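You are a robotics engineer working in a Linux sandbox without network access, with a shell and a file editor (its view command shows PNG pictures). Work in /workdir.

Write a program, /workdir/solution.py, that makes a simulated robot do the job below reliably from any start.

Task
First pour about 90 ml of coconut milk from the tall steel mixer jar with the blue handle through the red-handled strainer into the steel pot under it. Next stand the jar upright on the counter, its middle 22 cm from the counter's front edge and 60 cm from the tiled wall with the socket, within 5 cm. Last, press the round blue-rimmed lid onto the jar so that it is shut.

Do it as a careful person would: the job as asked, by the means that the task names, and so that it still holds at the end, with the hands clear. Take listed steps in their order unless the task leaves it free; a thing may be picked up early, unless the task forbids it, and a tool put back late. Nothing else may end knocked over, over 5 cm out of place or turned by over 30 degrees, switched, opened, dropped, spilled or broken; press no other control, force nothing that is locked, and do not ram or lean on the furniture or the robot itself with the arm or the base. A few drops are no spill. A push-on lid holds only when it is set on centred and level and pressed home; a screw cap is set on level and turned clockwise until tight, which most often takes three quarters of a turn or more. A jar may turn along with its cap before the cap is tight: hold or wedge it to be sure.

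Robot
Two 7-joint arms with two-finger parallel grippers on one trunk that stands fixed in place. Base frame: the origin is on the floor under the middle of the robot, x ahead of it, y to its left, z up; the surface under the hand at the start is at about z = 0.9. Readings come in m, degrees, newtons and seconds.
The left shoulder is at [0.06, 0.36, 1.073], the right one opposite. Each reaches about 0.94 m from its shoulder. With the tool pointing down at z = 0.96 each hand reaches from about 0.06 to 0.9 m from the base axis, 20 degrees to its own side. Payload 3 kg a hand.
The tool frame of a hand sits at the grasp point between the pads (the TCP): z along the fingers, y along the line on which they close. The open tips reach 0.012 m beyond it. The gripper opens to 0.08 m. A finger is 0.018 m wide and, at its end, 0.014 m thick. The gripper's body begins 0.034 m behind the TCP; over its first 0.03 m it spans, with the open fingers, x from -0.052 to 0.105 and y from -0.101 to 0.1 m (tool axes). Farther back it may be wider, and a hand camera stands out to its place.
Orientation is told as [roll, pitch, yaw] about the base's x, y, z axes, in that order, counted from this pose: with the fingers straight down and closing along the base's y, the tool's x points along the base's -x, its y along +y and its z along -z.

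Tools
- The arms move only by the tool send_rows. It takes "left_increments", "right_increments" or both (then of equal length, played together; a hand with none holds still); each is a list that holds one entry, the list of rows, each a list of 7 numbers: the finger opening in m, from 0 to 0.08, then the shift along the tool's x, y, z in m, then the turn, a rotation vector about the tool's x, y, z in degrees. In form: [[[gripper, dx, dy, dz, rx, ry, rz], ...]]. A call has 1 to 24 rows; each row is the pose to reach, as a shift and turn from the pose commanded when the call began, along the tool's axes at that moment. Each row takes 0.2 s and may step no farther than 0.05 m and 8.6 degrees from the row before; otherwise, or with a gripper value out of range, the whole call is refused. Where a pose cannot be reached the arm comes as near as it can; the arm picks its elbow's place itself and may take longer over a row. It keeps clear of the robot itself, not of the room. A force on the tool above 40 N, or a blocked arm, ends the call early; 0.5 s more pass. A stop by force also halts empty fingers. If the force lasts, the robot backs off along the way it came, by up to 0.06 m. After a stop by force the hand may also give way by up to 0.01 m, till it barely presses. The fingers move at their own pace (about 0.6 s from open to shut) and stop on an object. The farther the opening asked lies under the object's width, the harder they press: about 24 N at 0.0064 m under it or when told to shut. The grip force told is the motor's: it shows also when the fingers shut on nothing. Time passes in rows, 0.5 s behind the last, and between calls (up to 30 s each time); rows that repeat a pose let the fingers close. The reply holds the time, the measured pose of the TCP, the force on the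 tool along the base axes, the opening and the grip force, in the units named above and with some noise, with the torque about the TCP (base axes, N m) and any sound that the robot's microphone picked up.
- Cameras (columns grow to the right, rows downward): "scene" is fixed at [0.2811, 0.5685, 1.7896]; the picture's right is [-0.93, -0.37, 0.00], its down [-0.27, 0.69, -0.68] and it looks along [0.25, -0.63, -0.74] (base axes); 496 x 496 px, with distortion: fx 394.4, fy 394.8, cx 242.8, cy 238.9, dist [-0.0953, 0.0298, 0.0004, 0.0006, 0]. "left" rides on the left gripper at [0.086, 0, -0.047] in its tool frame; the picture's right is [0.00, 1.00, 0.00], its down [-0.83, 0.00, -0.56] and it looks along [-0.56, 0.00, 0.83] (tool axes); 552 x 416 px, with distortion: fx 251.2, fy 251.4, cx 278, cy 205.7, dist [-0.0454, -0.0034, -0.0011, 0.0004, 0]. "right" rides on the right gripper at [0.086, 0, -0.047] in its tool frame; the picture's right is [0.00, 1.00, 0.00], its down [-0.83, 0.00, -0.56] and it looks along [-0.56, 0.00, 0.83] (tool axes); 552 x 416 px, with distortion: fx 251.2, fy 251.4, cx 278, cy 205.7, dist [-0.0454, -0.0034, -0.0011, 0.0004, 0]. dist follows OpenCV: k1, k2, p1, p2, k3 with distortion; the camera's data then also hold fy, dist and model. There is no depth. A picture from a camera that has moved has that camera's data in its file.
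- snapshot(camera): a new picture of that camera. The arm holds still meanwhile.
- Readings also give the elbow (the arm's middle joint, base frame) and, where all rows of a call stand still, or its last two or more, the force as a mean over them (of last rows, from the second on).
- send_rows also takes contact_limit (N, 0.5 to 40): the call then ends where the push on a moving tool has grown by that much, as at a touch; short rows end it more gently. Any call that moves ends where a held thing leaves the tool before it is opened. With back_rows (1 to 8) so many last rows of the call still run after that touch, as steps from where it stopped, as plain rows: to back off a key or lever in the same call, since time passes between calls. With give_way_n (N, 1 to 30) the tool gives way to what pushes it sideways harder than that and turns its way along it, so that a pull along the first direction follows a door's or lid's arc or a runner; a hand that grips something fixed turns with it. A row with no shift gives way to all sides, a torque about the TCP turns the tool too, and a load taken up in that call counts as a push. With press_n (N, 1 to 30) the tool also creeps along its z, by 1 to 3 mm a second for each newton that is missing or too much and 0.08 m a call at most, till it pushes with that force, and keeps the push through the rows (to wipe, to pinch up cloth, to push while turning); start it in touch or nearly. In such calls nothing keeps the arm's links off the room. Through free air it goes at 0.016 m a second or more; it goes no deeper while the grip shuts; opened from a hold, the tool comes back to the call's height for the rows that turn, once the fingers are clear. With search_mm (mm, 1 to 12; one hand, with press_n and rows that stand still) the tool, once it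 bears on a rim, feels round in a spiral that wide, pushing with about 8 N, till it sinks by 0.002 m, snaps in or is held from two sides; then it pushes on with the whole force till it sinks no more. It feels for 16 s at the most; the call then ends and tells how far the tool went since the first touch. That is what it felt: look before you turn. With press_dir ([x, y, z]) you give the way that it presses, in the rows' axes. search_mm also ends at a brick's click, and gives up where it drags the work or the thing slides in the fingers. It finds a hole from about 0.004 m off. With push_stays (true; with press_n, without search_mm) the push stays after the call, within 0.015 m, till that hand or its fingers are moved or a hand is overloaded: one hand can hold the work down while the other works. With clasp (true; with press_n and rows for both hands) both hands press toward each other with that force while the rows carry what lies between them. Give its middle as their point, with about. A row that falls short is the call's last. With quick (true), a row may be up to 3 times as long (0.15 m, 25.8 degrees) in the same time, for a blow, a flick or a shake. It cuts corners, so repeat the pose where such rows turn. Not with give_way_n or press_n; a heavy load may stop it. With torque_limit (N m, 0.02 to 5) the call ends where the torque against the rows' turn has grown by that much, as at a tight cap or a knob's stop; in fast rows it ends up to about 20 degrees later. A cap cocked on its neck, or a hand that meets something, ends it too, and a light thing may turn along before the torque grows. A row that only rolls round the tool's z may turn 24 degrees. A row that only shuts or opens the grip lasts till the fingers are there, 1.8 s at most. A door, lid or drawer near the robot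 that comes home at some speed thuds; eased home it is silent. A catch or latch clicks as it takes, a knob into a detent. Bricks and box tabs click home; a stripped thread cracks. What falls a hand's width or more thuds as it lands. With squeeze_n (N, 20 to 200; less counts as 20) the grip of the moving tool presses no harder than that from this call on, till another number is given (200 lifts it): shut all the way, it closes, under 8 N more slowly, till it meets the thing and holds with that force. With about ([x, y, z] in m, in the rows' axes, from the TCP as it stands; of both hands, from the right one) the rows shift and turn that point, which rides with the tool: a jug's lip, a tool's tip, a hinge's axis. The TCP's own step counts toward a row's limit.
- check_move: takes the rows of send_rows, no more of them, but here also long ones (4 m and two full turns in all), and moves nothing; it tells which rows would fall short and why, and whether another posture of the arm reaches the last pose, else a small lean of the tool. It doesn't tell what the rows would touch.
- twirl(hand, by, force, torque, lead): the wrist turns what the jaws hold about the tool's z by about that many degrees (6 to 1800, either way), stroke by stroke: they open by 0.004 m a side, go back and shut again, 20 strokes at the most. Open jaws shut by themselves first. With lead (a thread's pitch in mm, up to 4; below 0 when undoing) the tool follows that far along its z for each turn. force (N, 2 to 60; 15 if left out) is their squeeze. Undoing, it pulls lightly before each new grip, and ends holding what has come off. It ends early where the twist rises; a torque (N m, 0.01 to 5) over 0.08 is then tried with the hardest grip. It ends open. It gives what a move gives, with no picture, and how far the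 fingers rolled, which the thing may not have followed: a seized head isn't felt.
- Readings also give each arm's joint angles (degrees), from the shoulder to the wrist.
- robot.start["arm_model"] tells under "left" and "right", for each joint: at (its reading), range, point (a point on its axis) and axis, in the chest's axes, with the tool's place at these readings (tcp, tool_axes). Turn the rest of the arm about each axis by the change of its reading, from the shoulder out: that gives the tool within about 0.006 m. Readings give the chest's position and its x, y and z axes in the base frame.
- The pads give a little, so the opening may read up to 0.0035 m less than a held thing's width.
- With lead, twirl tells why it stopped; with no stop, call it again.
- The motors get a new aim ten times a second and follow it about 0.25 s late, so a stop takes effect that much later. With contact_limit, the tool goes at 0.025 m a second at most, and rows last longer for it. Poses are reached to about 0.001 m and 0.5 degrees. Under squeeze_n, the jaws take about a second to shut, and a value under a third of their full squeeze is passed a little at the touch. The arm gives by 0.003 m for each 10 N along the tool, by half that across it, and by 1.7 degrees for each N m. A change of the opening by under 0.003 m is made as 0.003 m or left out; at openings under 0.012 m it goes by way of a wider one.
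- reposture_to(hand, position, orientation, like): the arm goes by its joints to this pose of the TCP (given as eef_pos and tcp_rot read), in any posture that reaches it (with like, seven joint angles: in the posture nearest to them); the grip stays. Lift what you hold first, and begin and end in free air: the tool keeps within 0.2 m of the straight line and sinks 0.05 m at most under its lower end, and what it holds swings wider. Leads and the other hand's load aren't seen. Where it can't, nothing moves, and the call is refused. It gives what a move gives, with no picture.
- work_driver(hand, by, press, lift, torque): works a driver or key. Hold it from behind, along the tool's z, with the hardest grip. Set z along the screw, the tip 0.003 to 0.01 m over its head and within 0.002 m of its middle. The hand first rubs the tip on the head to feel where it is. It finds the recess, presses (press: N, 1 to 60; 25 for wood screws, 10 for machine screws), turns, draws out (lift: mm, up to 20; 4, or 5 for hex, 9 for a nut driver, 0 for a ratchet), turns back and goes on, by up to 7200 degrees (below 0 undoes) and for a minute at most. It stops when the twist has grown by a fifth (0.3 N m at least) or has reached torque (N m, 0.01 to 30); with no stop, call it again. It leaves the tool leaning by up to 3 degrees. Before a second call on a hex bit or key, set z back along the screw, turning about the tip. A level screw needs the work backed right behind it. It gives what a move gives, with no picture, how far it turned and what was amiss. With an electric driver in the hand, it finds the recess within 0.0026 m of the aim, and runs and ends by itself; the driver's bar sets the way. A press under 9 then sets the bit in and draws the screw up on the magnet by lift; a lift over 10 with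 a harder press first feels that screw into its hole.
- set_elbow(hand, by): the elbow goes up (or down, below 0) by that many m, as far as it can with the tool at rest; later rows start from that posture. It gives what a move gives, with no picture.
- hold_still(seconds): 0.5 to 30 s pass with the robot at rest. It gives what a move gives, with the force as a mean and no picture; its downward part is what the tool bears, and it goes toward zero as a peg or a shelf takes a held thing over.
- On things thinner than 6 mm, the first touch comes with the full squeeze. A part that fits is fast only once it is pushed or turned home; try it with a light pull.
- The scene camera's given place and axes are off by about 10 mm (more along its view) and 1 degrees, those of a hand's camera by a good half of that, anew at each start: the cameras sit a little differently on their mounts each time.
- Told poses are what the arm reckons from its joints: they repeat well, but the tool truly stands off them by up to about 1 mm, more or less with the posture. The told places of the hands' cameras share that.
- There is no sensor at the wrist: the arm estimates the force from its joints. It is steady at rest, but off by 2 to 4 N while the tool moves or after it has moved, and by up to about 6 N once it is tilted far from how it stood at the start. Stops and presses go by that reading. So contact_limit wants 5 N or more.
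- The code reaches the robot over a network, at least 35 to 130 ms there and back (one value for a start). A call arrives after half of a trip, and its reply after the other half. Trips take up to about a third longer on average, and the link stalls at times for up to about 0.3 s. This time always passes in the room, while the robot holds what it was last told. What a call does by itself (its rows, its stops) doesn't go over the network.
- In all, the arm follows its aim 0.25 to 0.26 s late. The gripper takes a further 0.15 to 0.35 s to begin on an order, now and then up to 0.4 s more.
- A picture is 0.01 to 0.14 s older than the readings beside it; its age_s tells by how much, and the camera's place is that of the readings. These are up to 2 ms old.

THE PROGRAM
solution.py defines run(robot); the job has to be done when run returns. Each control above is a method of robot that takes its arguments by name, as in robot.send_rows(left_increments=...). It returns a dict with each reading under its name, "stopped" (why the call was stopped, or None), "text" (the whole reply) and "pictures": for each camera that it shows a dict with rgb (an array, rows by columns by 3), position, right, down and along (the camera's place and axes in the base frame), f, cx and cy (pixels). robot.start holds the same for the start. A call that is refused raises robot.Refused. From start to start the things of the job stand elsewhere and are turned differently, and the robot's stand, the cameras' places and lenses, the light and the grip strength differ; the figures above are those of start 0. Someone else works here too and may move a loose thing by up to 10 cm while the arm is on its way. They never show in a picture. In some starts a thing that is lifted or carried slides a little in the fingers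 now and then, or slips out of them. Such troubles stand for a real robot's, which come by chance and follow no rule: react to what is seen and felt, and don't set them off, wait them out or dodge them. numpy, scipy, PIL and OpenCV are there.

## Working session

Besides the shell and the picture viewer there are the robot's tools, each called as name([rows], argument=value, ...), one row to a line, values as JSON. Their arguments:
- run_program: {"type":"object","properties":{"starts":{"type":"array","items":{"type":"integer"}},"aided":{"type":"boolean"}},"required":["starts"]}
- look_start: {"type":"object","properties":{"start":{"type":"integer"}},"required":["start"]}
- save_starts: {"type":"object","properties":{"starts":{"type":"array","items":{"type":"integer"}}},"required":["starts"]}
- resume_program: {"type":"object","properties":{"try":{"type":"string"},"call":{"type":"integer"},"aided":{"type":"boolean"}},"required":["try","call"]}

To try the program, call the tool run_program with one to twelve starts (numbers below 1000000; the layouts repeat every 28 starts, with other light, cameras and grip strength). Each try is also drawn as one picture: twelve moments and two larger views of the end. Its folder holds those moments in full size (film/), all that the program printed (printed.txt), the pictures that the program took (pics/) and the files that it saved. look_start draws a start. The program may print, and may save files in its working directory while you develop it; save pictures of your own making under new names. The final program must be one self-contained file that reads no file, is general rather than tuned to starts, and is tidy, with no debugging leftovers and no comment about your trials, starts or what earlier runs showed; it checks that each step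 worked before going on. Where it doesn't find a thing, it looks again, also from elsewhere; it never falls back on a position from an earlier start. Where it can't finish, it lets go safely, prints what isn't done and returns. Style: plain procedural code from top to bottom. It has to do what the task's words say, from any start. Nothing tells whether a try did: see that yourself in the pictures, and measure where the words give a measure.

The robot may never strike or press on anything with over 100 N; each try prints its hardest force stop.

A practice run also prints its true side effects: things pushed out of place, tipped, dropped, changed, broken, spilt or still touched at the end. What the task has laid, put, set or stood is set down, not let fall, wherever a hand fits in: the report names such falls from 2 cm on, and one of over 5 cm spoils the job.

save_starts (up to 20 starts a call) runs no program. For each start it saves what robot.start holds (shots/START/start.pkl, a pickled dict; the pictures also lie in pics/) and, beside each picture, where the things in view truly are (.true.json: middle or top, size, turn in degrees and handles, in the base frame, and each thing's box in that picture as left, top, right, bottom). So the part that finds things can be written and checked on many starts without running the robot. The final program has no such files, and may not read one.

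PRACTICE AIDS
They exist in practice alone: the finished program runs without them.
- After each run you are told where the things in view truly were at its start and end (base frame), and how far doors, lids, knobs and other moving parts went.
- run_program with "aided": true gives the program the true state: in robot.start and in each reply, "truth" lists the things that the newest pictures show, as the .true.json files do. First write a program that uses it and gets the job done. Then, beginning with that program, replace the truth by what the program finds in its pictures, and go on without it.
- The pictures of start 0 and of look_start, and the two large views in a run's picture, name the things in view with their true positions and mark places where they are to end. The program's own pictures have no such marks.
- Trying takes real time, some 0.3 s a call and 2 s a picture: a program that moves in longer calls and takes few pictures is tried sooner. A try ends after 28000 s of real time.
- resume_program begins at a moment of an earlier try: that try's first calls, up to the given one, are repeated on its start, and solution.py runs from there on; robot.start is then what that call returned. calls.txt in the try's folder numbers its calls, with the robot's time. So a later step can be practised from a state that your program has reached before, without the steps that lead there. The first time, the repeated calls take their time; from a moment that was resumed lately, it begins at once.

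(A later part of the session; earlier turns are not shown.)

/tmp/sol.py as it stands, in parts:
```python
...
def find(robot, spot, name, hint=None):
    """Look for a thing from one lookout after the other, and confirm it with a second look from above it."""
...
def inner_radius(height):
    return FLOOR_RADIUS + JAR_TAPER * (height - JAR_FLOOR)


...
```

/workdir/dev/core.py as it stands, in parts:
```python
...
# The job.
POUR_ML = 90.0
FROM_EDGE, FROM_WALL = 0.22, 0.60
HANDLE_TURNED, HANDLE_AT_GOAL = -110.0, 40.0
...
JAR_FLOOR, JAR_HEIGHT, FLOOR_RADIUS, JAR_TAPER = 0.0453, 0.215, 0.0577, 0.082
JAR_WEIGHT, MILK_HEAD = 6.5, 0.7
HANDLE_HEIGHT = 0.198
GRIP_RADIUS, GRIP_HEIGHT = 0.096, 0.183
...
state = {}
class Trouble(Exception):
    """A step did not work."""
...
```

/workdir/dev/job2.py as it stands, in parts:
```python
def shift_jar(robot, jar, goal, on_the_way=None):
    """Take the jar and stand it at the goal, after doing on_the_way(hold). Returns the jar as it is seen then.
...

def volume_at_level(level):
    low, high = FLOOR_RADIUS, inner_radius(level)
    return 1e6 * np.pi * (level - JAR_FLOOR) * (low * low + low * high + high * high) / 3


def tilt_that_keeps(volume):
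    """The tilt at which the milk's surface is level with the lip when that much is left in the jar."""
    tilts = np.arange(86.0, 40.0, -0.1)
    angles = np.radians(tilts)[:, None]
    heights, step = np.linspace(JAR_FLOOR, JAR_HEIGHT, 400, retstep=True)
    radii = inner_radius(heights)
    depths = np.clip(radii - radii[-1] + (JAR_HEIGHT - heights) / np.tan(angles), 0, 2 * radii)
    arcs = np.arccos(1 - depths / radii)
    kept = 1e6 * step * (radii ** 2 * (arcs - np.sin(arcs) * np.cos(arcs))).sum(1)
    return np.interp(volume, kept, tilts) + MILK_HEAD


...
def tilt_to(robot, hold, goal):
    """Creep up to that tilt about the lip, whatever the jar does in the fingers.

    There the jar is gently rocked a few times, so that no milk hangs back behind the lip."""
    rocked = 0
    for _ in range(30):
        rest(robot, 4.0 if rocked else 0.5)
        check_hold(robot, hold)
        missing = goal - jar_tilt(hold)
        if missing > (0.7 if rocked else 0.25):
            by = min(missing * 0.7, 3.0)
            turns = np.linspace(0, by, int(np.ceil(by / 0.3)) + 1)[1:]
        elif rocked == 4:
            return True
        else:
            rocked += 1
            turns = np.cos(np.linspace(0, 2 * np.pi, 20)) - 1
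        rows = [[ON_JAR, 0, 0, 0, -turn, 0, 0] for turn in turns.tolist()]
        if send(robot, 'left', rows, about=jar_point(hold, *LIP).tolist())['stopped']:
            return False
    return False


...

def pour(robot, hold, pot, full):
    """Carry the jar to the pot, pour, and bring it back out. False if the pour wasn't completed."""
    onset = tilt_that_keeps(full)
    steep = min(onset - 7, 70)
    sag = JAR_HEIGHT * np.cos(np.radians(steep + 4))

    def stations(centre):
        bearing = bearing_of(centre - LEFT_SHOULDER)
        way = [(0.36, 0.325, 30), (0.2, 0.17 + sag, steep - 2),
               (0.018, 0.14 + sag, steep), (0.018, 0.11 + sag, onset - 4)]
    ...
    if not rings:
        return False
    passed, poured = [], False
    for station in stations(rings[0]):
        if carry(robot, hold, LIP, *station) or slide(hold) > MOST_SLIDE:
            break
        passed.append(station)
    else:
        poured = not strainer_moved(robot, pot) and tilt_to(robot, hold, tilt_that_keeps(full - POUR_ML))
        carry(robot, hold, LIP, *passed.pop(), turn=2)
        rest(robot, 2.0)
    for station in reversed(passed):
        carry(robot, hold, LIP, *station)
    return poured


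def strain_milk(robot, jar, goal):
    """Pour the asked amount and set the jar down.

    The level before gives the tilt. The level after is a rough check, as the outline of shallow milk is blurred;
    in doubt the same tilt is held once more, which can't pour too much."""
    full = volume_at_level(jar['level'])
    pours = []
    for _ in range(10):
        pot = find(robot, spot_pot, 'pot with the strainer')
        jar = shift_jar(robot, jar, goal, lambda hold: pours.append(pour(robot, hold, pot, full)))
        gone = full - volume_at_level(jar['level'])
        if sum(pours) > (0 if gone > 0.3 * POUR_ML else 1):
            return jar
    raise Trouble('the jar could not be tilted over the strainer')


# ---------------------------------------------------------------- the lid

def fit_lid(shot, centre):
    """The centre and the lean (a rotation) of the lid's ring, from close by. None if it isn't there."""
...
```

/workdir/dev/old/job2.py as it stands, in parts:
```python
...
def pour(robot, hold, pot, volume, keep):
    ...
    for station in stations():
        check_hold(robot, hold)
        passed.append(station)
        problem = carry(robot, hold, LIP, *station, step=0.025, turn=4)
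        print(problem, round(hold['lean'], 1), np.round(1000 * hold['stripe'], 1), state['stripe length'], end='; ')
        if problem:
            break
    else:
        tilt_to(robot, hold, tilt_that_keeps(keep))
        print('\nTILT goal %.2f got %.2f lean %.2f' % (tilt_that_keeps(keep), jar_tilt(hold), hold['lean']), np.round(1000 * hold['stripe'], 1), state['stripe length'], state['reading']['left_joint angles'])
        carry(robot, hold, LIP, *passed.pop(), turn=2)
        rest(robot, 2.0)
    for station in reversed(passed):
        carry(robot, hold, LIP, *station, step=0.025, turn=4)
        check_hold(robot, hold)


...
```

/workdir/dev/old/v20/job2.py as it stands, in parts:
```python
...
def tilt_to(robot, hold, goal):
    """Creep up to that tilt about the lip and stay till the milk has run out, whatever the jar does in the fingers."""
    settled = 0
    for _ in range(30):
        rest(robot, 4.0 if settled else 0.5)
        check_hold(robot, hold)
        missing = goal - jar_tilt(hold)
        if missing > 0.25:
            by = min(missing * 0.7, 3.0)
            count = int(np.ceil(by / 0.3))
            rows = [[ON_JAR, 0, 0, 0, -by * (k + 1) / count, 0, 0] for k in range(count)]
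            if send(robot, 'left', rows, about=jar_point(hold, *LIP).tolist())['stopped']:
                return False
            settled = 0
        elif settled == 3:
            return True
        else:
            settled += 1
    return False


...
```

```bash
cd /workdir && python - <<'EOF'
p='dev/job2.py'; s=open(p).read()
a=s.index('def volume_at_level('); b=s.index('def tilt_that_keeps')
s=s[:a]+'''def volume_at_level(level):
    """The milk in the jar. Its outline shows a little above its level, and sinks towards the floor when shallow."""
    low, high = FLOOR_RADIUS, inner_radius(level)
    volume = 1e6 * np.pi * (level - MILK_OUTLINE - JAR_FLOOR) * (low * low + low * high + high * high) / 3
    return max(volume, (volume + SHALLOW_ML) / 2)


'''+s[b:]
s=s.replace("        if missing > (0.7 if rocked else 0.25):\n","        if missing > 0.25:\n")
s=s.replace("elif rocked == 4:","elif rocked == 3:")
s=s.replace('''def pour(robot, hold, pot, full):
    """Carry the jar to the pot, pour, and bring it back out. False if the pour wasn't completed."""''','''def pour(robot, hold, pot, full, keep):
    """Carry the jar to the pot, pour till keep is left, and bring it back out. False if that wasn't completed."""''')
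s=s.replace("tilt_to(robot, hold, tilt_that_keeps(full - POUR_ML))","tilt_to(robot, hold, tilt_that_keeps(keep))")
a=s.index('def strain_milk('); b=s.index('# ---------------------------------------------------------------- the lid')
s=s[:a]+'''def strain_milk(robot, jar, goal):
    """Pour the asked amount and set the jar down.

    The level before gives the tilt. If the level after shows too little gone, it pours again, a little steeper."""
    full = volume_at_level(jar['level'])
    pours = []
    for _ in range(12):
        pot = find(robot, spot_pot, 'pot with the strainer')
        keep = full - POUR_ML - TOP_UP_ML * sum(pours)
        jar = shift_jar(robot, jar, goal, lambda hold: pours.append(pour(robot, hold, pot, full, keep)))
        gone = full - volume_at_level(jar['level'])
        if any(pours) and gone > POUR_ML - 10 * sum(pours):
            return jar
        if sum(pours) == 3:
            raise Trouble('only %.0f ml have left the jar' % gone)
    raise Trouble('the jar could not be tilted over the strainer')


'''+s[b:]
open(p,'w').write(s)
p='dev/core.py'; s=open(p).read()
s=s.replace("JAR_WEIGHT, MILK_HEAD = 6.5, 0.7\n","JAR_WEIGHT = 6.5\nMILK_HEAD, MILK_OUTLINE, SHALLOW_ML = 0.1, 0.001, 56.0\n")
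s=s.replace("POUR_ML = 90.0\n","POUR_ML, TOP_UP_ML = 90.0, 6.0\n")
open(p,'w').write(s)
EOF
sed -n '/^def volume_at_level/,/^# ---.*the lid/p' dev/job2.py
```

```text
def volume_at_level(level):
    """The milk in the jar. Its outline shows a little above its level, and sinks towards the floor when shallow."""
    low, high = FLOOR_RADIUS, inner_radius(level)
    volume = 1e6 * np.pi * (level - MILK_OUTLINE - JAR_FLOOR) * (low * low + low * high + high * high) / 3
    return max(volume, (volume + SHALLOW_ML) / 2)


def tilt_that_keeps(volume):
    """The tilt at which the milk's surface is level with the lip when that much is left in the jar."""
    tilts = np.arange(86.0, 40.0, -0.1)
    angles = np.radians(tilts)[:, None]
    heights, step = np.linspace(JAR_FLOOR, JAR_HEIGHT, 400, retstep=True)
    radii = inner_radius(heights)
    depths = np.clip(radii - radii[-1] + (JAR_HEIGHT - heights) / np.tan(angles), 0, 2 * radii)
    arcs = np.arccos(1 - depths / radii)
    kept = 1e6 * step * (radii ** 2 * (arcs - np.sin(arcs) * np.cos(arcs))).sum(1)
    return np.interp(volume, kept, tilts) + MILK_HEAD


def jar_tilt(hold):
    return np.degrees(np.arccos(-tool_axes(tool_pose('left')[1] + (0, 0, hold['lean']))[2, 2]))


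def tilt_to(robot, hold, goal):
    """Creep up to that tilt about the lip, whatever the jar does in the fingers.

    There the jar is gently rocked a few times, so that no milk hangs back behind the lip."""
    rocked = 0
    for _ in range(30):
        rest(robot, 4.0 if rocked else 0.5)
        check_hold(robot, hold)
        missing = goal - jar_tilt(hold)
        if missing > 0.25:
            by = min(missing * 0.7, 3.0)
            turns = np.linspace(0, by, int(np.ceil(by / 0.3)) + 1)[1:]
        elif rocked == 3:
            return True
        else:
            rocked += 1
            turns = np.cos(np.linspace(0, 2 * np.pi, 20)) - 1
        rows = [[ON_JAR, 0, 0, 0, -turn, 0, 0] for turn in turns.tolist()]
        if send(robot, 'left', rows, about=jar_point(hold, *LIP).tolist())['stopped']:
            return False
    return False


def strainer_moved(robot, pot):
    """Whether the scene camera now shows the strainer's red handle where it has not shown it before."""
    state['scenes'].append(make_shot(robot.snapshot(camera='scene')['pictures']['scene']))
    grid = pot + np.mgrid[-0.3:0.3:0.004, -0.3:0.3:0.004, 0:1].T[0]
    *before, now = (sample(shot, 'red', grid) > 0.4 for shot in state['scenes'])
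    return np.sum(now & ~ndimage.binary_dilation(np.any(before, 0), iterations=3)) > 70


def pour(robot, hold, pot, full, keep):
    """Carry the jar to the pot, pour till keep is left, and bring it back out. False if that wasn't completed."""
    onset = tilt_that_keeps(full)
    steep = min(onset - 7, 70)
    sag = JAR_HEIGHT * np.cos(np.radians(steep + 4))

    def stations(centre):
        bearing = bearing_of(centre - LEFT_SHOULDER)
        way = [(0.36, 0.325, 30), (0.2, 0.17 + sag, steep - 2),
               (0.018, 0.14 + sag, steep), (0.018, 0.11 + sag, onset - 4)]
        return [(at_height(centre - back * heading(bearing), height), bearing, tilt) for back, height, tilt in way]

    if carry(robot, hold, LIP, *stations(pot)[0]) or slide(hold) > SAFE_SLIDE:
        return False
    strainer_moved(robot, pot)
    rest(robot)
    rings = [ring for ring in ring_candidates(snap(robot, 'left'), 'light', POT_HEIGHT, [(POT_RADIUS, 1)], 0.35)
             if gap(ring, pot) < 0.13]
    if not rings:
        return False
    passed, poured = [], False
    for station in stations(rings[0]):
        if carry(robot, hold, LIP, *station) or slide(hold) > MOST_SLIDE:
            break
        passed.append(station)
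    else:
        poured = not strainer_moved(robot, pot) and tilt_to(robot, hold, tilt_that_keeps(keep))
        carry(robot, hold, LIP, *passed.pop(), turn=2)
        rest(robot, 2.0)
    for station in reversed(passed):
        carry(robot, hold, LIP, *station)
    return poured


def strain_milk(robot, jar, goal):
    """Pour the asked amount and set the jar down.

    The level before gives the tilt. If the level after shows too little gone, it pours again, a little steeper."""
    full = volume_at_level(jar['level'])
    pours = []
    for _ in range(12):
        pot = find(robot, spot_pot, 'pot with the strainer')
        keep = full - POUR_ML - TOP_UP_ML * sum(pours)
        jar = shift_jar(robot, jar, goal, lambda hold: pours.append(pour(robot, hold, pot, full, keep)))
        gone = full - volume_at_level(jar['level'])
        if any(pours) and gone > POUR_ML - 10 * sum(pours):
            return jar
        if sum(pours) == 3:
            raise Trouble('only %.0f ml have left the jar' % gone)
    raise Trouble('the jar could not be tilted over the strainer')


# ---------------------------------------------------------------- the lid
```

```bash
cd /workdir && cat > dev/x15.py <<'EOF'


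def pour(robot, hold, pot, full, keep, inner=pour):
    first = not state.get('poured once')
    done = inner(robot, hold, pot, full, keep + 22 * first)
    state['poured once'] = state.get('poured once') or done
    return done
EOF
cat dev/core.py dev/job.py dev/job2.py dev/x15.py dev/debug.py > solution.py
```

```text
(no output)
```

run_program(starts=[21112,120], aided=true)

```text
start 21112: the program ran to its end; ended at 391 s after 265 calls; force stops 0; side effects: none; picture: runs/057_start21112/film.png
truly, at the start (base frame, m): mixer jar middle [0.411, -0.024, 1.008], turned -84.0 degrees; steel pot middle [0.813, 0.161, 0.95], turned -90.0 degrees; black granite counter top [0.7, 0.1, 0.9], turned -90.0 degrees; chilli paste bowl middle [0.535, 0.297, 0.918], turned -90.0 degrees; square bowl middle [0.641, 0.317, 0.932], turned -78.0 degrees; steel tumbler middle [0.644, -0.287, 0.953], turned -90.0 degrees
truly, at the end (base frame, m): mixer jar middle [0.444, -0.088, 1.008], turned 41.0 degrees; steel pot middle [0.813, 0.161, 0.95], turned -90.0 degrees; black granite counter top [0.7, 0.1, 0.9], turned -90.0 degrees; socket switch middle [0.482, -0.68, 1.109], turned to 8.0 degrees (shut -8.0, open 8.0); mixer plug middle [0.56, -0.673, 1.11], turned -180.0 degrees; peeled garlic clove middle [0.51, -0.428, 0.908]; garlic bowl middle [0.52, -0.43, 0.912], turned -90.0 degrees; peeled garlic clove middle [0.53, -0.431, 0.908]; mixer jar lid middle [0.425, -0.104, 1.132], turned -90.0 degrees; steel tumbler middle [0.644, -0.287, 0.953], turned -90.0 degrees; chilli paste bowl middle [0.535, 0.297, 0.918], turned -90.0 degrees
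truly, parts that move: socket switch turns from -8 (shut) to 8 (open) degrees: 8 at the start, 8 to 8 on the way, 8 at the end; mixer speed dial turns from 0 (shut) to 105 (open) degrees: -0 at the start, -0 to -0 on the way, -0 at the end; mixer reset button slides from 0 (shut) to 3 (open) mm: -0 at the start, -0 to -0 on the way, -0 at the end; mixer coupler turns from 0 (shut) to 360 (open) degrees: -0 at the start, -0 to -0 on the way, -0 at the end

start 120: the program ran to its end; ended at 370 s after 261 calls; force stops 0; side effects: none; picture: runs/057_start120/film.png
truly, at the start (base frame, m): mixer jar middle [0.413, 0.06, 1.008], turned -17.0 degrees; steel pot middle [0.813, 0.211, 0.95], turned -90.0 degrees; black granite counter top [0.7, 0.15, 0.9], turned -90.0 degrees; square bowl middle [0.641, 0.367, 0.932], turned -79.0 degrees; chilli paste bowl middle [0.535, 0.347, 0.918], turned -90.0 degrees; square plate middle [0.596, 0.406, 0.908], turned -85.0 degrees; strainer middle [0.747, 0.156, 0.976], turned -139.0 degrees; steel tumbler middle [0.644, -0.237, 0.953], turned -90.0 degrees
truly, at the end (base frame, m): mixer jar middle [0.443, -0.026, 1.008], turned 41.0 degrees; steel pot middle [0.813, 0.211, 0.95], turned -90.0 degrees; black granite counter top [0.7, 0.15, 0.9], turned -90.0 degrees; socket switch middle [0.482, -0.63, 1.109], turned to 8.0 degrees (shut -8.0, open 8.0); peeled garlic clove middle [0.51, -0.378, 0.908]; mixer plug middle [0.56, -0.623, 1.11], turned 180.0 degrees; garlic bowl middle [0.52, -0.38, 0.912], turned -90.0 degrees; peeled garlic clove middle [0.53, -0.381, 0.908]; top right counter unit drawer middle [0.453, -0.395, 0.779], slid to 0.0 (shut 0.0, open 0.475); mixer jar lid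 middle [0.424, -0.042, 1.132], turned -90.0 degrees; steel tumbler middle [0.644, -0.237, 0.953], turned -90.0 degrees; chilli paste bowl middle [0.535, 0.347, 0.918], turned -90.0 degrees
truly, parts that move: socket switch turns from -8 (shut) to 8 (open) degrees: 8 at the start, 8 to 8 on the way, 8 at the end; mixer speed dial turns from 0 (shut) to 105 (open) degrees: -0 at the start, -0 to -0 on the way, -0 at the end; mixer reset button slides from 0 (shut) to 3 (open) mm: -0 at the start, -0 to -0 on the way, -0 at the end; mixer coupler turns from 0 (shut) to 360 (open) degrees: -0 at the start, -0 to -0 on the way, -0 at the end; top right counter unit drawer slides from 0 (shut) to 475 (open) mm: 0 at the start, 0 to 0 on the way, 0 at the end
```

```bash
cd /workdir; cat > dev/p6.py <<'EOF'
import re,sys,glob,numpy as np
def vol(level):
    low=0.0577; high=low+0.082*(level-0.0453)
    v=1e6*np.pi*(level-0.0463)*(low*low+low*high+high*high)/3
    return max(v,28+v/2)
G=[]
for k in sys.argv[1:]:
    for d in sorted(glob.glob('runs/%s_*/log.txt'%k)):
        t=open(d).read(); L=[vol(float(x)) for x in re.findall(r"'level': ([\d.]+)",t)]
        if 'pour True' in t: G.append(L[0]-L[-1])
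        print(d.split('/')[1],np.round(L).astype(int).tolist(),'gone %.0f'%(L[0]-L[-1]),re.findall(r"goal ([\d.]+) got ([\d.]+)",t),'seat',re.findall(r"seat_lid (\w+)",t),'snap' in t, re.findall(r"RAISED.*|left the tool",t))
print('mean %.1f sd %.1f'%(np.mean(G),np.std(G)))
EOF
python dev/p6.py 057; cat dev/core.py dev/job.py dev/job2.py dev/debug.py > solution.py
```

```text
057_start120 [143, 75, 43] gone 101 [('79.40', '79.54'), ('81.00', '80.90')] seat ['True'] True []
057_start21112 [133, 69, 27] gone 106 [('79.95', '80.40'), ('81.66', '81.90')] seat ['True'] True []
mean 103.6 sd 2.7
```

```bash
cd /workdir && sed -i 's/POUR_ML, TOP_UP_ML = 90.0, 6.0/POUR_ML, TOP_UP_ML = 90.0, 3.0/' dev/core.py && cat dev/core.py dev/job.py dev/job2.py dev/debug.py > solution.py
```

```text
(no output)
```

run_program(starts=[30100,30129,30158,30187,30216,30245,30274,30303,30332,30361,30390,30419])

```text
start 30100: the program ran to its end; ended at 318 s after 235 calls; force stops 0; side effects: none; picture: runs/058_start30100/film.png
truly, at the start (base frame, m): mixer jar middle [0.411, -0.024, 1.008], turned -84.0 degrees; steel pot middle [0.813, 0.161, 0.95], turned -90.0 degrees; black granite counter top [0.7, 0.1, 0.9], turned -90.0 degrees; chilli paste bowl middle [0.535, 0.297, 0.918], turned -90.0 degrees; mixer jar lid middle [0.36, 0.2, 0.925], turned -90.0 degrees; steel tumbler middle [0.644, -0.287, 0.953], turned -90.0 degrees; square bowl middle [0.641, 0.317, 0.932], turned -78.0 degrees; square plate middle [0.596, 0.356, 0.908], turned -85.0 degrees; strainer middle [0.747, 0.106, 0.976], turned -139.0 degrees; peeled garlic clove middle [0.51, -0.428, 0.908]; garlic bowl middle [0.52, -0.43, 0.912], turned -90.0 degrees; peeled garlic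 clove middle [0.53, -0.431, 0.908]; mixer speed dial middle [0.824, -0.156, 0.989], turned to -0.0 degrees (shut 0.0, open 105.0)
truly, at the end (base frame, m): mixer jar middle [0.442, -0.096, 1.008], turned 40.0 degrees; steel pot middle [0.813, 0.161, 0.95], turned -90.0 degrees; black granite counter top [0.7, 0.1, 0.9], turned -90.0 degrees; socket switch middle [0.482, -0.68, 1.109], turned to 8.0 degrees (shut -8.0, open 8.0); mixer plug middle [0.56, -0.673, 1.11], turned -180.0 degrees; peeled garlic clove middle [0.51, -0.428, 0.908]; garlic bowl middle [0.52, -0.43, 0.912], turned -90.0 degrees; peeled garlic clove middle [0.53, -0.431, 0.908]; mixer jar lid middle [0.423, -0.112, 1.132], turned -90.0 degrees; steel tumbler middle [0.644, -0.287, 0.953], turned -90.0 degrees; chilli paste bowl middle [0.535, 0.297, 0.918], turned -90.0 degrees
truly, parts that move: mixer speed dial turns from 0 (shut) to 105 (open) degrees: -0 at the start, -0 to -0 on the way, -0 at the end; socket switch turns from -8 (shut) to 8 (open) degrees: 8 at the start, 8 to 8 on the way, 8 at the end; top right counter unit drawer slides from 0 (shut) to 475 (open) mm: 0 at the start, 0 to 0 on the way, 0 at the end; mixer reset button slides from 0 (shut) to 3 (open) mm: -0 at the start, -0 to -0 on the way, -0 at the end; mixer coupler turns from 0 (shut) to 360 (open) degrees: -0 at the start, -0 to -0 on the way, -0 at the end

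start 30129: the program ran to its end; ended at 314 s after 213 calls; force stops 0; side effects: none; picture: runs/058_start30129/film.png
truly, at the start (base frame, m): mixer jar middle [0.42, -0.017, 1.008], turned 162.0 degrees; steel pot middle [0.813, 0.161, 0.95], turned -90.0 degrees; black granite counter top [0.7, 0.1, 0.9], turned -90.0 degrees; steel tumbler middle [0.644, -0.287, 0.953], turned -90.0 degrees; mixer speed dial middle [0.824, -0.156, 0.989], turned to -0.0 degrees (shut 0.0, open 105.0); jar safety pin middle [0.893, -0.17, 1.079], slid to -0.0 (shut 0.0, open 0.004); chilli paste bowl middle [0.535, 0.297, 0.918], turned -90.0 degrees; mixer coupler middle [0.928, -0.202, 1.084], turned to -0.0 degrees (shut 0.0, open 360.0); mixer jar lid middle [0.36, 0.2, 0.925], turned -90.0 degrees; square bowl middle [0.641, 0.317, 0.932], turned -78.0 degrees; mixer reset button middle [0.89, -0.096, 0.986], slid to -0.0 (shut 0.0, open 0.003); square plate middle [0.596, 0.356, 0.908], turned -85.0 degrees
truly, at the end (base frame, m): mixer jar middle [0.443, -0.09, 1.008], turned 42.0 degrees; steel pot middle [0.813, 0.161, 0.95], turned -90.0 degrees; black granite counter top [0.7, 0.1, 0.9], turned -90.0 degrees; mixer plug middle [0.56, -0.673, 1.11], turned -180.0 degrees; peeled garlic clove middle [0.51, -0.428, 0.908]; garlic bowl middle [0.52, -0.43, 0.912], turned -90.0 degrees; peeled garlic clove middle [0.53, -0.431, 0.908]; top right counter unit drawer middle [0.453, -0.445, 0.779], slid to 0.0 (shut 0.0, open 0.475); mixer jar lid middle [0.424, -0.107, 1.132], turned -90.0 degrees; steel tumbler middle [0.644, -0.287, 0.953], turned -90.0 degrees; chilli paste bowl middle [0.535, 0.297, 0.918], turned -90.0 degrees
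truly, parts that move: mixer speed dial turns from 0 (shut) to 105 (open) degrees: -0 at the start, -0 to -0 on the way, -0 at the end; jar safety pin slides from 0 (shut) to 4 (open) mm: -0 at the start, -0 to -0 on the way, -0 at the end; mixer coupler turns from 0 (shut) to 360 (open) degrees: -0 at the start, -0 to -0 on the way, -0 at the end; mixer reset button slides from 0 (shut) to 3 (open) mm: -0 at the start, -0 to -0 on the way, -0 at the end; socket switch turns from -8 (shut) to 8 (open) degrees: 8 at the start, 8 to 8 on the way, 8 at the end; top right counter unit drawer slides from 0 (shut) to 475 (open) mm: 0 at the start, 0 to 0 on the way, 0 at the end

start 30158: the program ran to its end; ended at 241 s after 173 calls; force stops 0; side effects: none; picture: runs/058_start30158/film.png
truly, at the start (base frame, m): mixer jar middle [0.429, -0.006, 1.008], turned -109.0 degrees; steel pot middle [0.813, 0.161, 0.95], turned -90.0 degrees; black granite counter top [0.7, 0.1, 0.9], turned -90.0 degrees; steel tumbler middle [0.644, -0.287, 0.953], turned -90.0 degrees; mixer speed dial middle [0.824, -0.156, 0.989], turned to -0.0 degrees (shut 0.0, open 105.0); chilli paste bowl middle [0.535, 0.297, 0.918], turned -90.0 degrees; mixer coupler middle [0.928, -0.202, 1.084], turned to -0.0 degrees (shut 0.0, open 360.0); square bowl middle [0.641, 0.317, 0.932], turned -79.0 degrees; square plate middle [0.596, 0.356, 0.908], turned -85.0 degrees; mixer cord middle [0.797, -0.323, 0.918]; peeled garlic clove middle [0.53, -0.431, 0.908]; garlic bowl middle [0.52, -0.43, 0.912], turned -90.0 degrees; peeled garlic clove middle [0.51, -0.428, 0.908]; mixer reset button middle [0.89, -0.096, 0.986], slid to -0.0 (shut 0.0, open 0.003);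 mixer jar lid middle [0.36, 0.2, 0.925], turned -90.0 degrees; mixer grinder middle [0.928, -0.202, 1.0], turned -132.0 degrees
truly, at the end (base frame, m): mixer jar middle [0.44, -0.087, 1.008], turned 40.0 degrees; steel pot middle [0.813, 0.161, 0.95], turned -90.0 degrees; black granite counter top [0.7, 0.1, 0.9], turned -90.0 degrees; mixer plug middle [0.56, -0.673, 1.11], turned 180.0 degrees; peeled garlic clove middle [0.51, -0.428, 0.908]; garlic bowl middle [0.52, -0.43, 0.912], turned -90.0 degrees; peeled garlic clove middle [0.53, -0.431, 0.908]; top right counter unit drawer middle [0.453, -0.445, 0.779], slid to 0.0 (shut 0.0, open 0.475); mixer jar lid middle [0.421, -0.103, 1.132], turned -90.0 degrees; steel tumbler middle [0.644, -0.287, 0.953], turned -90.0 degrees; chilli paste bowl middle [0.535, 0.297, 0.918], turned -90.0 degrees
truly, parts that move: mixer speed dial turns from 0 (shut) to 105 (open) degrees: -0 at the start, -0 to -0 on the way, -0 at the end; mixer coupler turns from 0 (shut) to 360 (open) degrees: -0 at the start, -0 to -0 on the way, -0 at the end; mixer reset button slides from 0 (shut) to 3 (open) mm: -0 at the start, -0 to -0 on the way, -0 at the end; socket switch turns from -8 (shut) to 8 (open) degrees: 8 at the start, 8 to 8 on the way, 8 at the end; top right counter unit drawer slides from 0 (shut) to 475 (open) mm: 0 at the start, 0 to 0 on the way, 0 at the end

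start 30187: the program ran to its end; ended at 320 s after 216 calls; force stops 0; side effects: none; picture: runs/058_start30187/film.png
truly, at the start (base frame, m): mixer jar middle [0.477, -0.005, 1.008], turned 165.0 degrees; steel pot middle [0.863, 0.161, 0.95], turned -90.0 degrees; black granite counter top [0.75, 0.1, 0.9], turned -90.0 degrees; chilli paste bowl middle [0.585, 0.297, 0.918], turned -90.0 degrees; square bowl middle [0.691, 0.317, 0.932], turned -78.0 degrees; square plate middle [0.646, 0.356, 0.908], turned -85.0 degrees; mixer jar lid middle [0.41, 0.2, 0.925], turned -90.0 degrees; strainer middle [0.797, 0.106, 0.976], turned -139.0 degrees
truly, at the end (base frame, m): mixer jar middle [0.485, -0.087, 1.008], turned 40.0 degrees; steel pot middle [0.863, 0.161, 0.95], turned -90.0 degrees; black granite counter top [0.75, 0.1, 0.9], turned -90.0 degrees; socket switch middle [0.532, -0.68, 1.109], turned to 8.0 degrees (shut -8.0, open 8.0); peeled garlic clove middle [0.56, -0.428, 0.908]; mixer plug middle [0.61, -0.673, 1.11], turned -180.0 degrees; garlic bowl middle [0.57, -0.43, 0.912], turned -90.0 degrees; peeled garlic clove middle [0.58, -0.431, 0.908]; top right counter unit drawer middle [0.503, -0.445, 0.779], slid to 0.0 (shut 0.0, open 0.475); mixer jar lid middle [0.466, -0.103, 1.132], turned -90.0 degrees
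truly, parts that move: socket switch turns from -8 (shut) to 8 (open) degrees: 8 at the start, 8 to 8 on the way, 8 at the end; mixer speed dial turns from 0 (shut) to 105 (open) degrees: -0 at the start, -0 to -0 on the way, -0 at the end; mixer reset button slides from 0 (shut) to 3 (open) mm: -0 at the start, -0 to -0 on the way, -0 at the end; jar safety pin slides from 0 (shut) to 4 (open) mm: -0 at the start, -0 to -0 on the way, -0 at the end; mixer coupler turns from 0 (shut) to 360 (open) degrees: -0 at the start, -0 to -0 on the way, -0 at the end; top right counter unit drawer slides from 0 (shut) to 475 (open) mm: 0 at the start, 0 to 0 on the way, 0 at the end

start 30216: the program ran to its end; ended at 305 s after 213 calls; force stops 0; side effects: none; picture: runs/058_start30216/film.png
truly, at the start (base frame, m): mixer jar middle [0.423, -0.017, 1.008], turned -158.0 degrees; steel pot middle [0.813, 0.161, 0.95], turned -90.0 degrees; black granite counter top [0.7, 0.1, 0.9], turned -90.0 degrees; chilli paste bowl middle [0.535, 0.297, 0.918], turned -90.0 degrees; square bowl middle [0.641, 0.317, 0.932], turned -78.0 degrees; strainer middle [0.747, 0.106, 0.976], turned -139.0 degrees; mixer jar lid middle [0.36, 0.2, 0.925], turned -90.0 degrees; square plate middle [0.596, 0.356, 0.908], turned -85.0 degrees; coconut pulp middle [0.811, 0.16, 0.967]; steel tumbler middle [0.644, -0.287, 0.953], turned -90.0 degrees
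truly, at the end (base frame, m): mixer jar middle [0.441, -0.094, 1.008], turned 41.0 degrees; steel pot middle [0.813, 0.161, 0.95], turned -90.0 degrees; black granite counter top [0.7, 0.1, 0.9], turned -90.0 degrees; mixer plug middle [0.56, -0.673, 1.11], turned -180.0 degrees; peeled garlic clove middle [0.51, -0.428, 0.908]; garlic bowl middle [0.52, -0.43, 0.912], turned -90.0 degrees; peeled garlic clove middle [0.53, -0.431, 0.908]; top right counter unit drawer middle [0.453, -0.445, 0.779], slid to 0.0 (shut 0.0, open 0.475); mixer jar lid middle [0.422, -0.11, 1.132], turned -90.0 degrees; steel tumbler middle [0.644, -0.287, 0.953], turned -90.0 degrees; chilli paste bowl middle [0.535, 0.297, 0.918], turned -90.0 degrees
truly, parts that move: socket switch turns from -8 (shut) to 8 (open) degrees: 8 at the start, 8 to 8 on the way, 8 at the end; mixer speed dial turns from 0 (shut) to 105 (open) degrees: -0 at the start, -0 to -0 on the way, -0 at the end; mixer reset button slides from 0 (shut) to 3 (open) mm: -0 at the start, -0 to -0 on the way, -0 at the end; jar safety pin slides from 0 (shut) to 4 (open) mm: -0 at the start, -0 to -0 on the way, -0 at the end; mixer coupler turns from 0 (shut) to 360 (open) degrees: -0 at the start, -0 to -0 on the way, -0 at the end; top right counter unit drawer slides from 0 (shut) to 475 (open) mm: 0 at the start, 0 to 0 on the way, 0 at the end

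start 30245: the program ran to its end; ended at 444 s after 305 calls; force stops 0; side effects: none; picture: runs/058_start30245/film.png
truly, at the start (base frame, m): mixer jar middle [0.393, 0.017, 1.008], turned -171.0 degrees; steel pot middle [0.813, 0.161, 0.95], turned -90.0 degrees; black granite counter top [0.7, 0.1, 0.9], turned -90.0 degrees; square bowl middle [0.641, 0.317, 0.932], turned -78.0 degrees; steel tumbler middle [0.644, -0.287, 0.953], turned -90.0 degrees; chilli paste bowl middle [0.535, 0.297, 0.918], turned -90.0 degrees; jar safety pin middle [0.893, -0.17, 1.079], slid to -0.0 (shut 0.0, open 0.004); mixer speed dial middle [0.824, -0.156, 0.989], turned to -0.0 degrees (shut 0.0, open 105.0); square plate middle [0.596, 0.356, 0.908], turned -85.0 degrees; strainer middle [0.747, 0.106, 0.976], turned -139.0 degrees; coconut pulp middle [0.811, 0.16, 0.967]; mixer coupler middle [0.928, -0.202, 1.084], turned to -0.0 degrees (shut 0.0, open 360.0)
truly, at the end (base frame, m): mixer jar middle [0.439, -0.082, 1.008], turned 40.0 degrees; steel pot middle [0.813, 0.161, 0.95], turned -90.0 degrees; black granite counter top [0.7, 0.1, 0.9], turned -90.0 degrees; peeled garlic clove middle [0.51, -0.428, 0.908]; mixer plug middle [0.56, -0.673, 1.11], turned -180.0 degrees; garlic bowl middle [0.52, -0.43, 0.912], turned -90.0 degrees; peeled garlic clove middle [0.53, -0.431, 0.908]; top right counter unit drawer middle [0.453, -0.445, 0.779], slid to 0.0 (shut 0.0, open 0.475); mixer jar lid middle [0.42, -0.098, 1.132], turned -90.0 degrees; steel tumbler middle [0.644, -0.287, 0.953], turned -90.0 degrees; chilli paste bowl middle [0.535, 0.297, 0.918], turned -90.0 degrees
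truly, parts that move: jar safety pin slides from 0 (shut) to 4 (open) mm: -0 at the start, -0 to -0 on the way, -0 at the end; mixer speed dial turns from 0 (shut) to 105 (open) degrees: -0 at the start, -0 to -0 on the way, -0 at the end; mixer coupler turns from 0 (shut) to 360 (open) degrees: -0 at the start, -0 to -0 on the way, -0 at the end; socket switch turns from -8 (shut) to 8 (open) degrees: 8 at the start, 8 to 8 on the way, 8 at the end; mixer reset button slides from 0 (shut) to 3 (open) mm: -0 at the start, -0 to -0 on the way, -0 at the end; top right counter unit drawer slides from 0 (shut) to 475 (open) mm: 0 at the start, 0 to 0 on the way, 0 at the end

start 30274: the program ran to its end; ended at 459 s after 313 calls; force stops 0; side effects: none; picture: runs/058_start30274/film.png
truly, at the start (base frame, m): mixer jar middle [0.411, 0.009, 1.008], turned -90.0 degrees; steel pot middle [0.813, 0.211, 0.95], turned -90.0 degrees; black granite counter top [0.7, 0.15, 0.9], turned -90.0 degrees; steel tumbler middle [0.644, -0.237, 0.953], turned -90.0 degrees; mixer jar lid middle [0.36, 0.25, 0.925], turned -90.0 degrees; chilli paste bowl middle [0.535, 0.347, 0.918], turned -90.0 degrees
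truly, at the end (base frame, m): mixer jar middle [0.441, -0.034, 1.008], turned 41.0 degrees; steel pot middle [0.813, 0.211, 0.95], turned -90.0 degrees; black granite counter top [0.7, 0.15, 0.9], turned -90.0 degrees; socket switch middle [0.482, -0.63, 1.109], turned to 8.0 degrees (shut -8.0, open 8.0); mixer plug middle [0.56, -0.623, 1.11], turned -180.0 degrees; peeled garlic clove middle [0.51, -0.378, 0.908]; garlic bowl middle [0.52, -0.38, 0.912], turned -90.0 degrees; peeled garlic clove middle [0.53, -0.381, 0.908]; top right counter unit drawer middle [0.453, -0.395, 0.779], slid to 0.0 (shut 0.0, open 0.475); mixer jar lid middle [0.422, -0.05, 1.132], turned -90.0 degrees; steel tumbler middle [0.644, -0.237, 0.953], turned -90.0 degrees; chilli paste bowl middle [0.535, 0.347, 0.918], turned -90.0 degrees
truly, parts that move: socket switch turns from -8 (shut) to 8 (open) degrees: 8 at the start, 8 to 8 on the way, 8 at the end; mixer speed dial turns from 0 (shut) to 105 (open) degrees: -0 at the start, -0 to -0 on the way, -0 at the end; mixer reset button slides from 0 (shut) to 3 (open) mm: -0 at the start, -0 to -0 on the way, -0 at the end; mixer coupler turns from 0 (shut) to 360 (open) degrees: -0 at the start, -0 to -0 on the way, -0 at the end; top right counter unit drawer slides from 0 (shut) to 475 (open) mm: 0 at the start, 0 to 0 on the way, 0 at the end

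start 30303: the program ran to its end; ended at 165 s after 114 calls; force stops 0; side effects: jar tipped; picture: runs/058_start30303/film.png
truly, at the start (base frame, m): mixer jar middle [0.388, 0.01, 1.008], turned -160.0 degrees; steel pot middle [0.813, 0.161, 0.95], turned -90.0 degrees; black granite counter top [0.7, 0.1, 0.9], turned -90.0 degrees; square bowl middle [0.641, 0.317, 0.932], turned -79.0 degrees; chilli paste bowl middle [0.535, 0.297, 0.918], turned -90.0 degrees; square plate middle [0.596, 0.356, 0.908], turned -85.0 degrees; strainer middle [0.747, 0.106, 0.976], turned -139.0 degrees; steel tumbler middle [0.644, -0.287, 0.953], turned -90.0 degrees; coconut pulp middle [0.811, 0.16, 0.967]
truly, at the end (base frame, m): mixer jar middle [0.371, -0.095, 0.994], turned -109.0 degrees; steel pot middle [0.813, 0.161, 0.95], turned -90.0 degrees; black granite counter top [0.7, 0.1, 0.9], turned -90.0 degrees; socket switch middle [0.482, -0.68, 1.109], turned to 8.0 degrees (shut -8.0, open 8.0); mixer plug middle [0.56, -0.673, 1.11], turned 180.0 degrees; peeled garlic clove middle [0.51, -0.428, 0.908]; garlic bowl middle [0.52, -0.43, 0.912], turned -90.0 degrees; peeled garlic clove middle [0.53, -0.431, 0.908]; top right counter unit drawer middle [0.453, -0.445, 0.779], slid to 0.0 (shut 0.0, open 0.475); steel tumbler middle [0.644, -0.287, 0.953], turned -90.0 degrees
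truly, parts that move: socket switch turns from -8 (shut) to 8 (open) degrees: 8 at the start, 8 to 8 on the way, 8 at the end; top right counter unit drawer slides from 0 (shut) to 475 (open) mm: 0 at the start, 0 to 0 on the way, 0 at the end
Not done: pouring the milk, standing the jar at its place, shutting the jar (the jar is nowhere to be seen).

start 30332: the program ran to its end; ended at 226 s after 167 calls; force stops 0; side effects: none; picture: runs/058_start30332/film.png
truly, at the start (base frame, m): mixer jar middle [0.413, 0.06, 1.008], turned -17.0 degrees; steel pot middle [0.813, 0.211, 0.95], turned -90.0 degrees; black granite counter top [0.7, 0.15, 0.9], turned -90.0 degrees; chilli paste bowl middle [0.535, 0.347, 0.918], turned -90.0 degrees; square bowl middle [0.641, 0.367, 0.932], turned -79.0 degrees; mixer jar lid middle [0.36, 0.25, 0.925], turned -90.0 degrees; steel tumbler middle [0.644, -0.237, 0.953], turned -90.0 degrees; strainer middle [0.747, 0.156, 0.976], turned -139.0 degrees; square plate middle [0.596, 0.406, 0.908], turned -85.0 degrees
truly, at the end (base frame, m): mixer jar middle [0.444, -0.032, 1.008], turned 40.0 degrees; steel pot middle [0.813, 0.211, 0.95], turned -90.0 degrees; black granite counter top [0.7, 0.15, 0.9], turned -90.0 degrees; socket switch middle [0.482, -0.63, 1.109], turned to 8.0 degrees (shut -8.0, open 8.0); mixer plug middle [0.56, -0.623, 1.11], turned 180.0 degrees; peeled garlic clove middle [0.51, -0.378, 0.908]; garlic bowl middle [0.52, -0.38, 0.912], turned -90.0 degrees; peeled garlic clove middle [0.53, -0.381, 0.908]; top right counter unit drawer middle [0.453, -0.395, 0.779], slid to 0.0 (shut 0.0, open 0.475); mixer jar lid middle [0.425, -0.048, 1.132], turned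 -89.0 degrees; steel tumbler middle [0.644, -0.237, 0.953], turned -90.0 degrees; chilli paste bowl middle [0.535, 0.347, 0.918], turned -90.0 degrees
truly, parts that move: top right counter unit drawer slides from 0 (shut) to 475 (open) mm: 0 at the start, 0 to 0 on the way, 0 at the end; socket switch turns from -8 (shut) to 8 (open) degrees: 8 at the start, 8 to 8 on the way, 8 at the end; mixer speed dial turns from 0 (shut) to 105 (open) degrees: -0 at the start, -0 to -0 on the way, -0 at the end; mixer reset button slides from 0 (shut) to 3 (open) mm: -0 at the start, -0 to -0 on the way, -0 at the end; mixer coupler turns from 0 (shut) to 360 (open) degrees: -0 at the start, -0 to -0 on the way, -0 at the end; left counter cupboard door turns from 0 (shut) to 108 (open) degrees: 0 at the start, 0 to 0 on the way, 0 at the end

start 30361: the program ran to its end; ended at 541 s after 387 calls; force stops 0; side effects: none; picture: runs/058_start30361/film.png
truly, at the start (base frame, m): mixer jar middle [0.404, 0.002, 1.008], turned -171.0 degrees; steel pot middle [0.813, 0.161, 0.95], turned -90.0 degrees; black granite counter top [0.7, 0.1, 0.9], turned -90.0 degrees; steel tumbler middle [0.644, -0.287, 0.953], turned -90.0 degrees; chilli paste bowl middle [0.535, 0.297, 0.918], turned -90.0 degrees; mixer jar lid middle [0.36, 0.2, 0.925], turned -90.0 degrees; square bowl middle [0.641, 0.317, 0.932], turned -79.0 degrees; square plate middle [0.596, 0.356, 0.908], turned -85.0 degrees
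truly, at the end (base frame, m): mixer jar middle [0.442, -0.088, 1.008], turned 40.0 degrees; steel pot middle [0.813, 0.161, 0.95], turned -90.0 degrees; black granite counter top [0.7, 0.1, 0.9], turned -90.0 degrees; mixer plug middle [0.56, -0.673, 1.11], turned 180.0 degrees; peeled garlic clove middle [0.51, -0.428, 0.908]; garlic bowl middle [0.52, -0.43, 0.912], turned -90.0 degrees; peeled garlic clove middle [0.53, -0.431, 0.908]; mixer jar lid middle [0.423, -0.104, 1.132], turned -90.0 degrees; steel tumbler middle [0.644, -0.287, 0.953], turned -90.0 degrees; chilli paste bowl middle [0.535, 0.297, 0.918], turned -90.0 degrees
truly, parts that move: socket switch turns from -8 (shut) to 8 (open) degrees: 8 at the start, 8 to 8 on the way, 8 at the end; mixer speed dial turns from 0 (shut) to 105 (open) degrees: -0 at the start, -0 to -0 on the way, -0 at the end; jar safety pin slides from 0 (shut) to 4 (open) mm: -0 at the start, -0 to -0 on the way, -0 at the end; mixer reset button slides from 0 (shut) to 3 (open) mm: -0 at the start, -0 to -0 on the way, -0 at the end; mixer coupler turns from 0 (shut) to 360 (open) degrees: -0 at the start, -0 to -0 on the way, -0 at the end

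start 30390: the program ran to its end; ended at 243 s after 174 calls; force stops 0; side effects: none; picture: runs/058_start30390/film.png
truly, at the start (base frame, m): mixer jar middle [0.444, 0.013, 1.008], turned -92.0 degrees; steel pot middle [0.863, 0.211, 0.95], turned -90.0 degrees; black granite counter top [0.75, 0.15, 0.9], turned -90.0 degrees; mixer jar lid middle [0.41, 0.25, 0.925], turned -90.0 degrees
truly, at the end (base frame, m): mixer jar middle [0.492, -0.042, 1.008], turned 40.0 degrees; steel pot middle [0.863, 0.211, 0.95], turned -90.0 degrees; black granite counter top [0.75, 0.15, 0.9], turned -90.0 degrees; socket switch middle [0.532, -0.63, 1.109], turned to 8.0 degrees (shut -8.0, open 8.0); peeled garlic clove middle [0.56, -0.378, 0.908]; mixer plug middle [0.61, -0.623, 1.11], turned -180.0 degrees; garlic bowl middle [0.57, -0.38, 0.912], turned -90.0 degrees; peeled garlic clove middle [0.58, -0.381, 0.908]; top right counter unit drawer middle [0.503, -0.395, 0.779], slid to 0.0 (shut 0.0, open 0.475); mixer jar lid middle [0.473, -0.058, 1.132], turned -90.0 degrees
truly, parts that move: socket switch turns from -8 (shut) to 8 (open) degrees: 8 at the start, 8 to 8 on the way, 8 at the end; mixer speed dial turns from 0 (shut) to 105 (open) degrees: -0 at the start, -0 to -0 on the way, -0 at the end; mixer reset button slides from 0 (shut) to 3 (open) mm: -0 at the start, -0 to -0 on the way, -0 at the end; mixer coupler turns from 0 (shut) to 360 (open) degrees: -0 at the start, -0 to -0 on the way, -0 at the end; top right counter unit drawer slides from 0 (shut) to 475 (open) mm: 0 at the start, 0 to 0 on the way, 0 at the end

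start 30419: the program ran to its end; ended at 309 s after 218 calls; force stops 0; side effects: none; picture: runs/058_start30419/film.png
truly, at the start (base frame, m): mixer jar middle [0.409, -0.02, 1.008], turned -53.0 degrees; steel pot middle [0.813, 0.161, 0.95], turned -90.0 degrees; black granite counter top [0.7, 0.1, 0.9], turned -90.0 degrees; square bowl middle [0.641, 0.317, 0.932], turned -79.0 degrees; chilli paste bowl middle [0.535, 0.297, 0.918], turned -90.0 degrees; square plate middle [0.596, 0.356, 0.908], turned -85.0 degrees; steel tumbler middle [0.644, -0.287, 0.953], turned -90.0 degrees; strainer middle [0.747, 0.106, 0.976], turned -139.0 degrees
truly, at the end (base frame, m): mixer jar middle [0.439, -0.08, 1.008], turned 41.0 degrees; steel pot middle [0.813, 0.161, 0.95], turned -90.0 degrees; black granite counter top [0.7, 0.1, 0.9], turned -90.0 degrees; peeled garlic clove middle [0.51, -0.428, 0.908]; mixer plug middle [0.56, -0.673, 1.11], turned 180.0 degrees; garlic bowl middle [0.52, -0.43, 0.912], turned -90.0 degrees; peeled garlic clove middle [0.53, -0.431, 0.908]; mixer jar lid middle [0.42, -0.096, 1.132], turned -90.0 degrees; steel tumbler middle [0.644, -0.287, 0.953], turned -90.0 degrees; chilli paste bowl middle [0.535, 0.297, 0.918], turned -90.0 degrees
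truly, parts that move: socket switch turns from -8 (shut) to 8 (open) degrees: 8 at the start, 8 to 8 on the way, 8 at the end; mixer speed dial turns from 0 (shut) to 105 (open) degrees: -0 at the start, -0 to -0 on the way, -0 at the end; mixer reset button slides from 0 (shut) to 3 (open) mm: -0 at the start, -0 to -0 on the way, -0 at the end; mixer coupler turns from 0 (shut) to 360 (open) degrees: -0 at the start, -0 to -0 on the way, -0 at the end
```

```bash
cd /workdir; python dev/p6.py 058; cut -c1-200 runs/058_start30303/log.txt; ls runs/058_start30303/film
```

```text
058_start30100 [116, 119, 30] gone 86 [('82.46', '82.39')] seat ['True'] True []
058_start30129 [139, 148, 50] gone 90 [('80.89', '80.85')] seat ['True'] True []
058_start30158 [116, 25] gone 91 [('82.46', '82.61')] seat ['True'] True []
058_start30187 [119, 118, 23] gone 96 [('82.25', '82.35')] seat ['True'] True []
058_start30216 [142, 141, 60] gone 82 [('80.75', '80.64')] seat ['True'] True []
058_start30245 [138, 140, 142, 142, 57] gone 81 [('80.98', '80.76')] seat ['True'] True []
058_start30274 [141, 145, 66, 55] gone 86 [('80.77', '80.96'), ('80.96', '81.18')] seat ['True'] True []
058_start30303 [130, 128] gone 3 [] seat [] False ['left the tool', "RAISED Trouble('the jar is nowhere to be seen')"]
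058_start30332 [137, 54] gone 83 [('81.03', '81.27')] seat ['True'] True []
058_start30361 [115, 115, 113, 116, 116, 116, 29] gone 86 [('82.55', '82.68')] seat ['True'] True []
058_start30390 [140, 53] gone 87 [('80.82', '80.82')] seat ['True'] True []
058_start30419 [114, 119, 25] gone 89 [('82.64', '82.88')] seat ['True'] True []
mean 87.0 sd 4.1
9 park_by_wall [[0.376, -0.6972, 0.9], [-0.0063, -1.0, 0.0]]
16 find ('jar', [0.404, 0.022, 1.1135])
33 measure_jar ({'rim': [0.41112, 0.01814, 1.1135], 'bearing': 200.90659, 'level': 0.05851}, [1.9, -0.0, 13.9, 2.2, -5.2, 2.5])
43 find_goal [0.428, -0.0976, 0.9]
51 find ('pot with the strainer', [0.812, 0.16, 1.0])
57 fit_rim ([0.2, -0.3, 0.1], 70)
63 read_stripe (0.6, [16.4, -1.5], 0.08, [-69.1, -0.1, 0.2])
67 read_stripe (5.02, [18.9, 2.0], 0.057, [-69.1, 0.0, -0.3])
67 take_jar {'side': -1, 'bearing': -159.0934, 'upright': 0.4033, 'lean': 4.6206, 'stripe': [0.0189, 0.002]}
71 read_stripe (4.79, [19.0, 2.0], 0.057, [-20.5, -0.8, 4.4])
74 send ("stopped in row 11 (left hand): the force on the tool changed by as much as was asked; the commanded pose now lies on the row's line, as far along as the tool got", None, [0.3801, -0.0691, 1.
74 read_stripe (4.79, [19.0, 2.0], 0.057, [-19.4, 0.3, 4.9])
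74 lower_jar None
81 find ('jar', [0.408, 0.02, 1.1135])
98 measure_jar ({'rim': [0.40993, 0.01913, 1.1135], 'bearing': 250.32344, 'level': 0.05827}, [1.9, 0.1, 14.0, 2.1, -6.7, 2.7])
112 find ('pot with the strainer', [0.812, 0.158, 1.0])
122 fit_rim ([0.5, 1.0, -1.0], 61)
128 read_stripe (-0.01, [14.1, -3.0], 0.08, [-199.7, 0.1, -0.2])
132 read_stripe (0.82, [17.8, -2.0], 0.0572, [-199.6, 0.1, 0.0])
132 take_jar {'side': 1, 'bearing': -109.6766, 'upright': -0.2074, 'lean': 1.026, 'stripe': [0.0178, -0.002]}
133 send ('stopped in row 4 (left hand): the held thing left the tool; the commanded pose is now the measured one', None, [0.3777, -0.069, 1.1845], 0.047, [])
162 find RAISED Trouble('the jar is nowhere to be seen')
00_0s.png
01_12s.png
02_29s.png
03_46s.png
04_56s.png
05_67s.png
06_85s.png
07_96s.png
08_110s.png
09_127s.png
10_150s.png
11_165s.png
```

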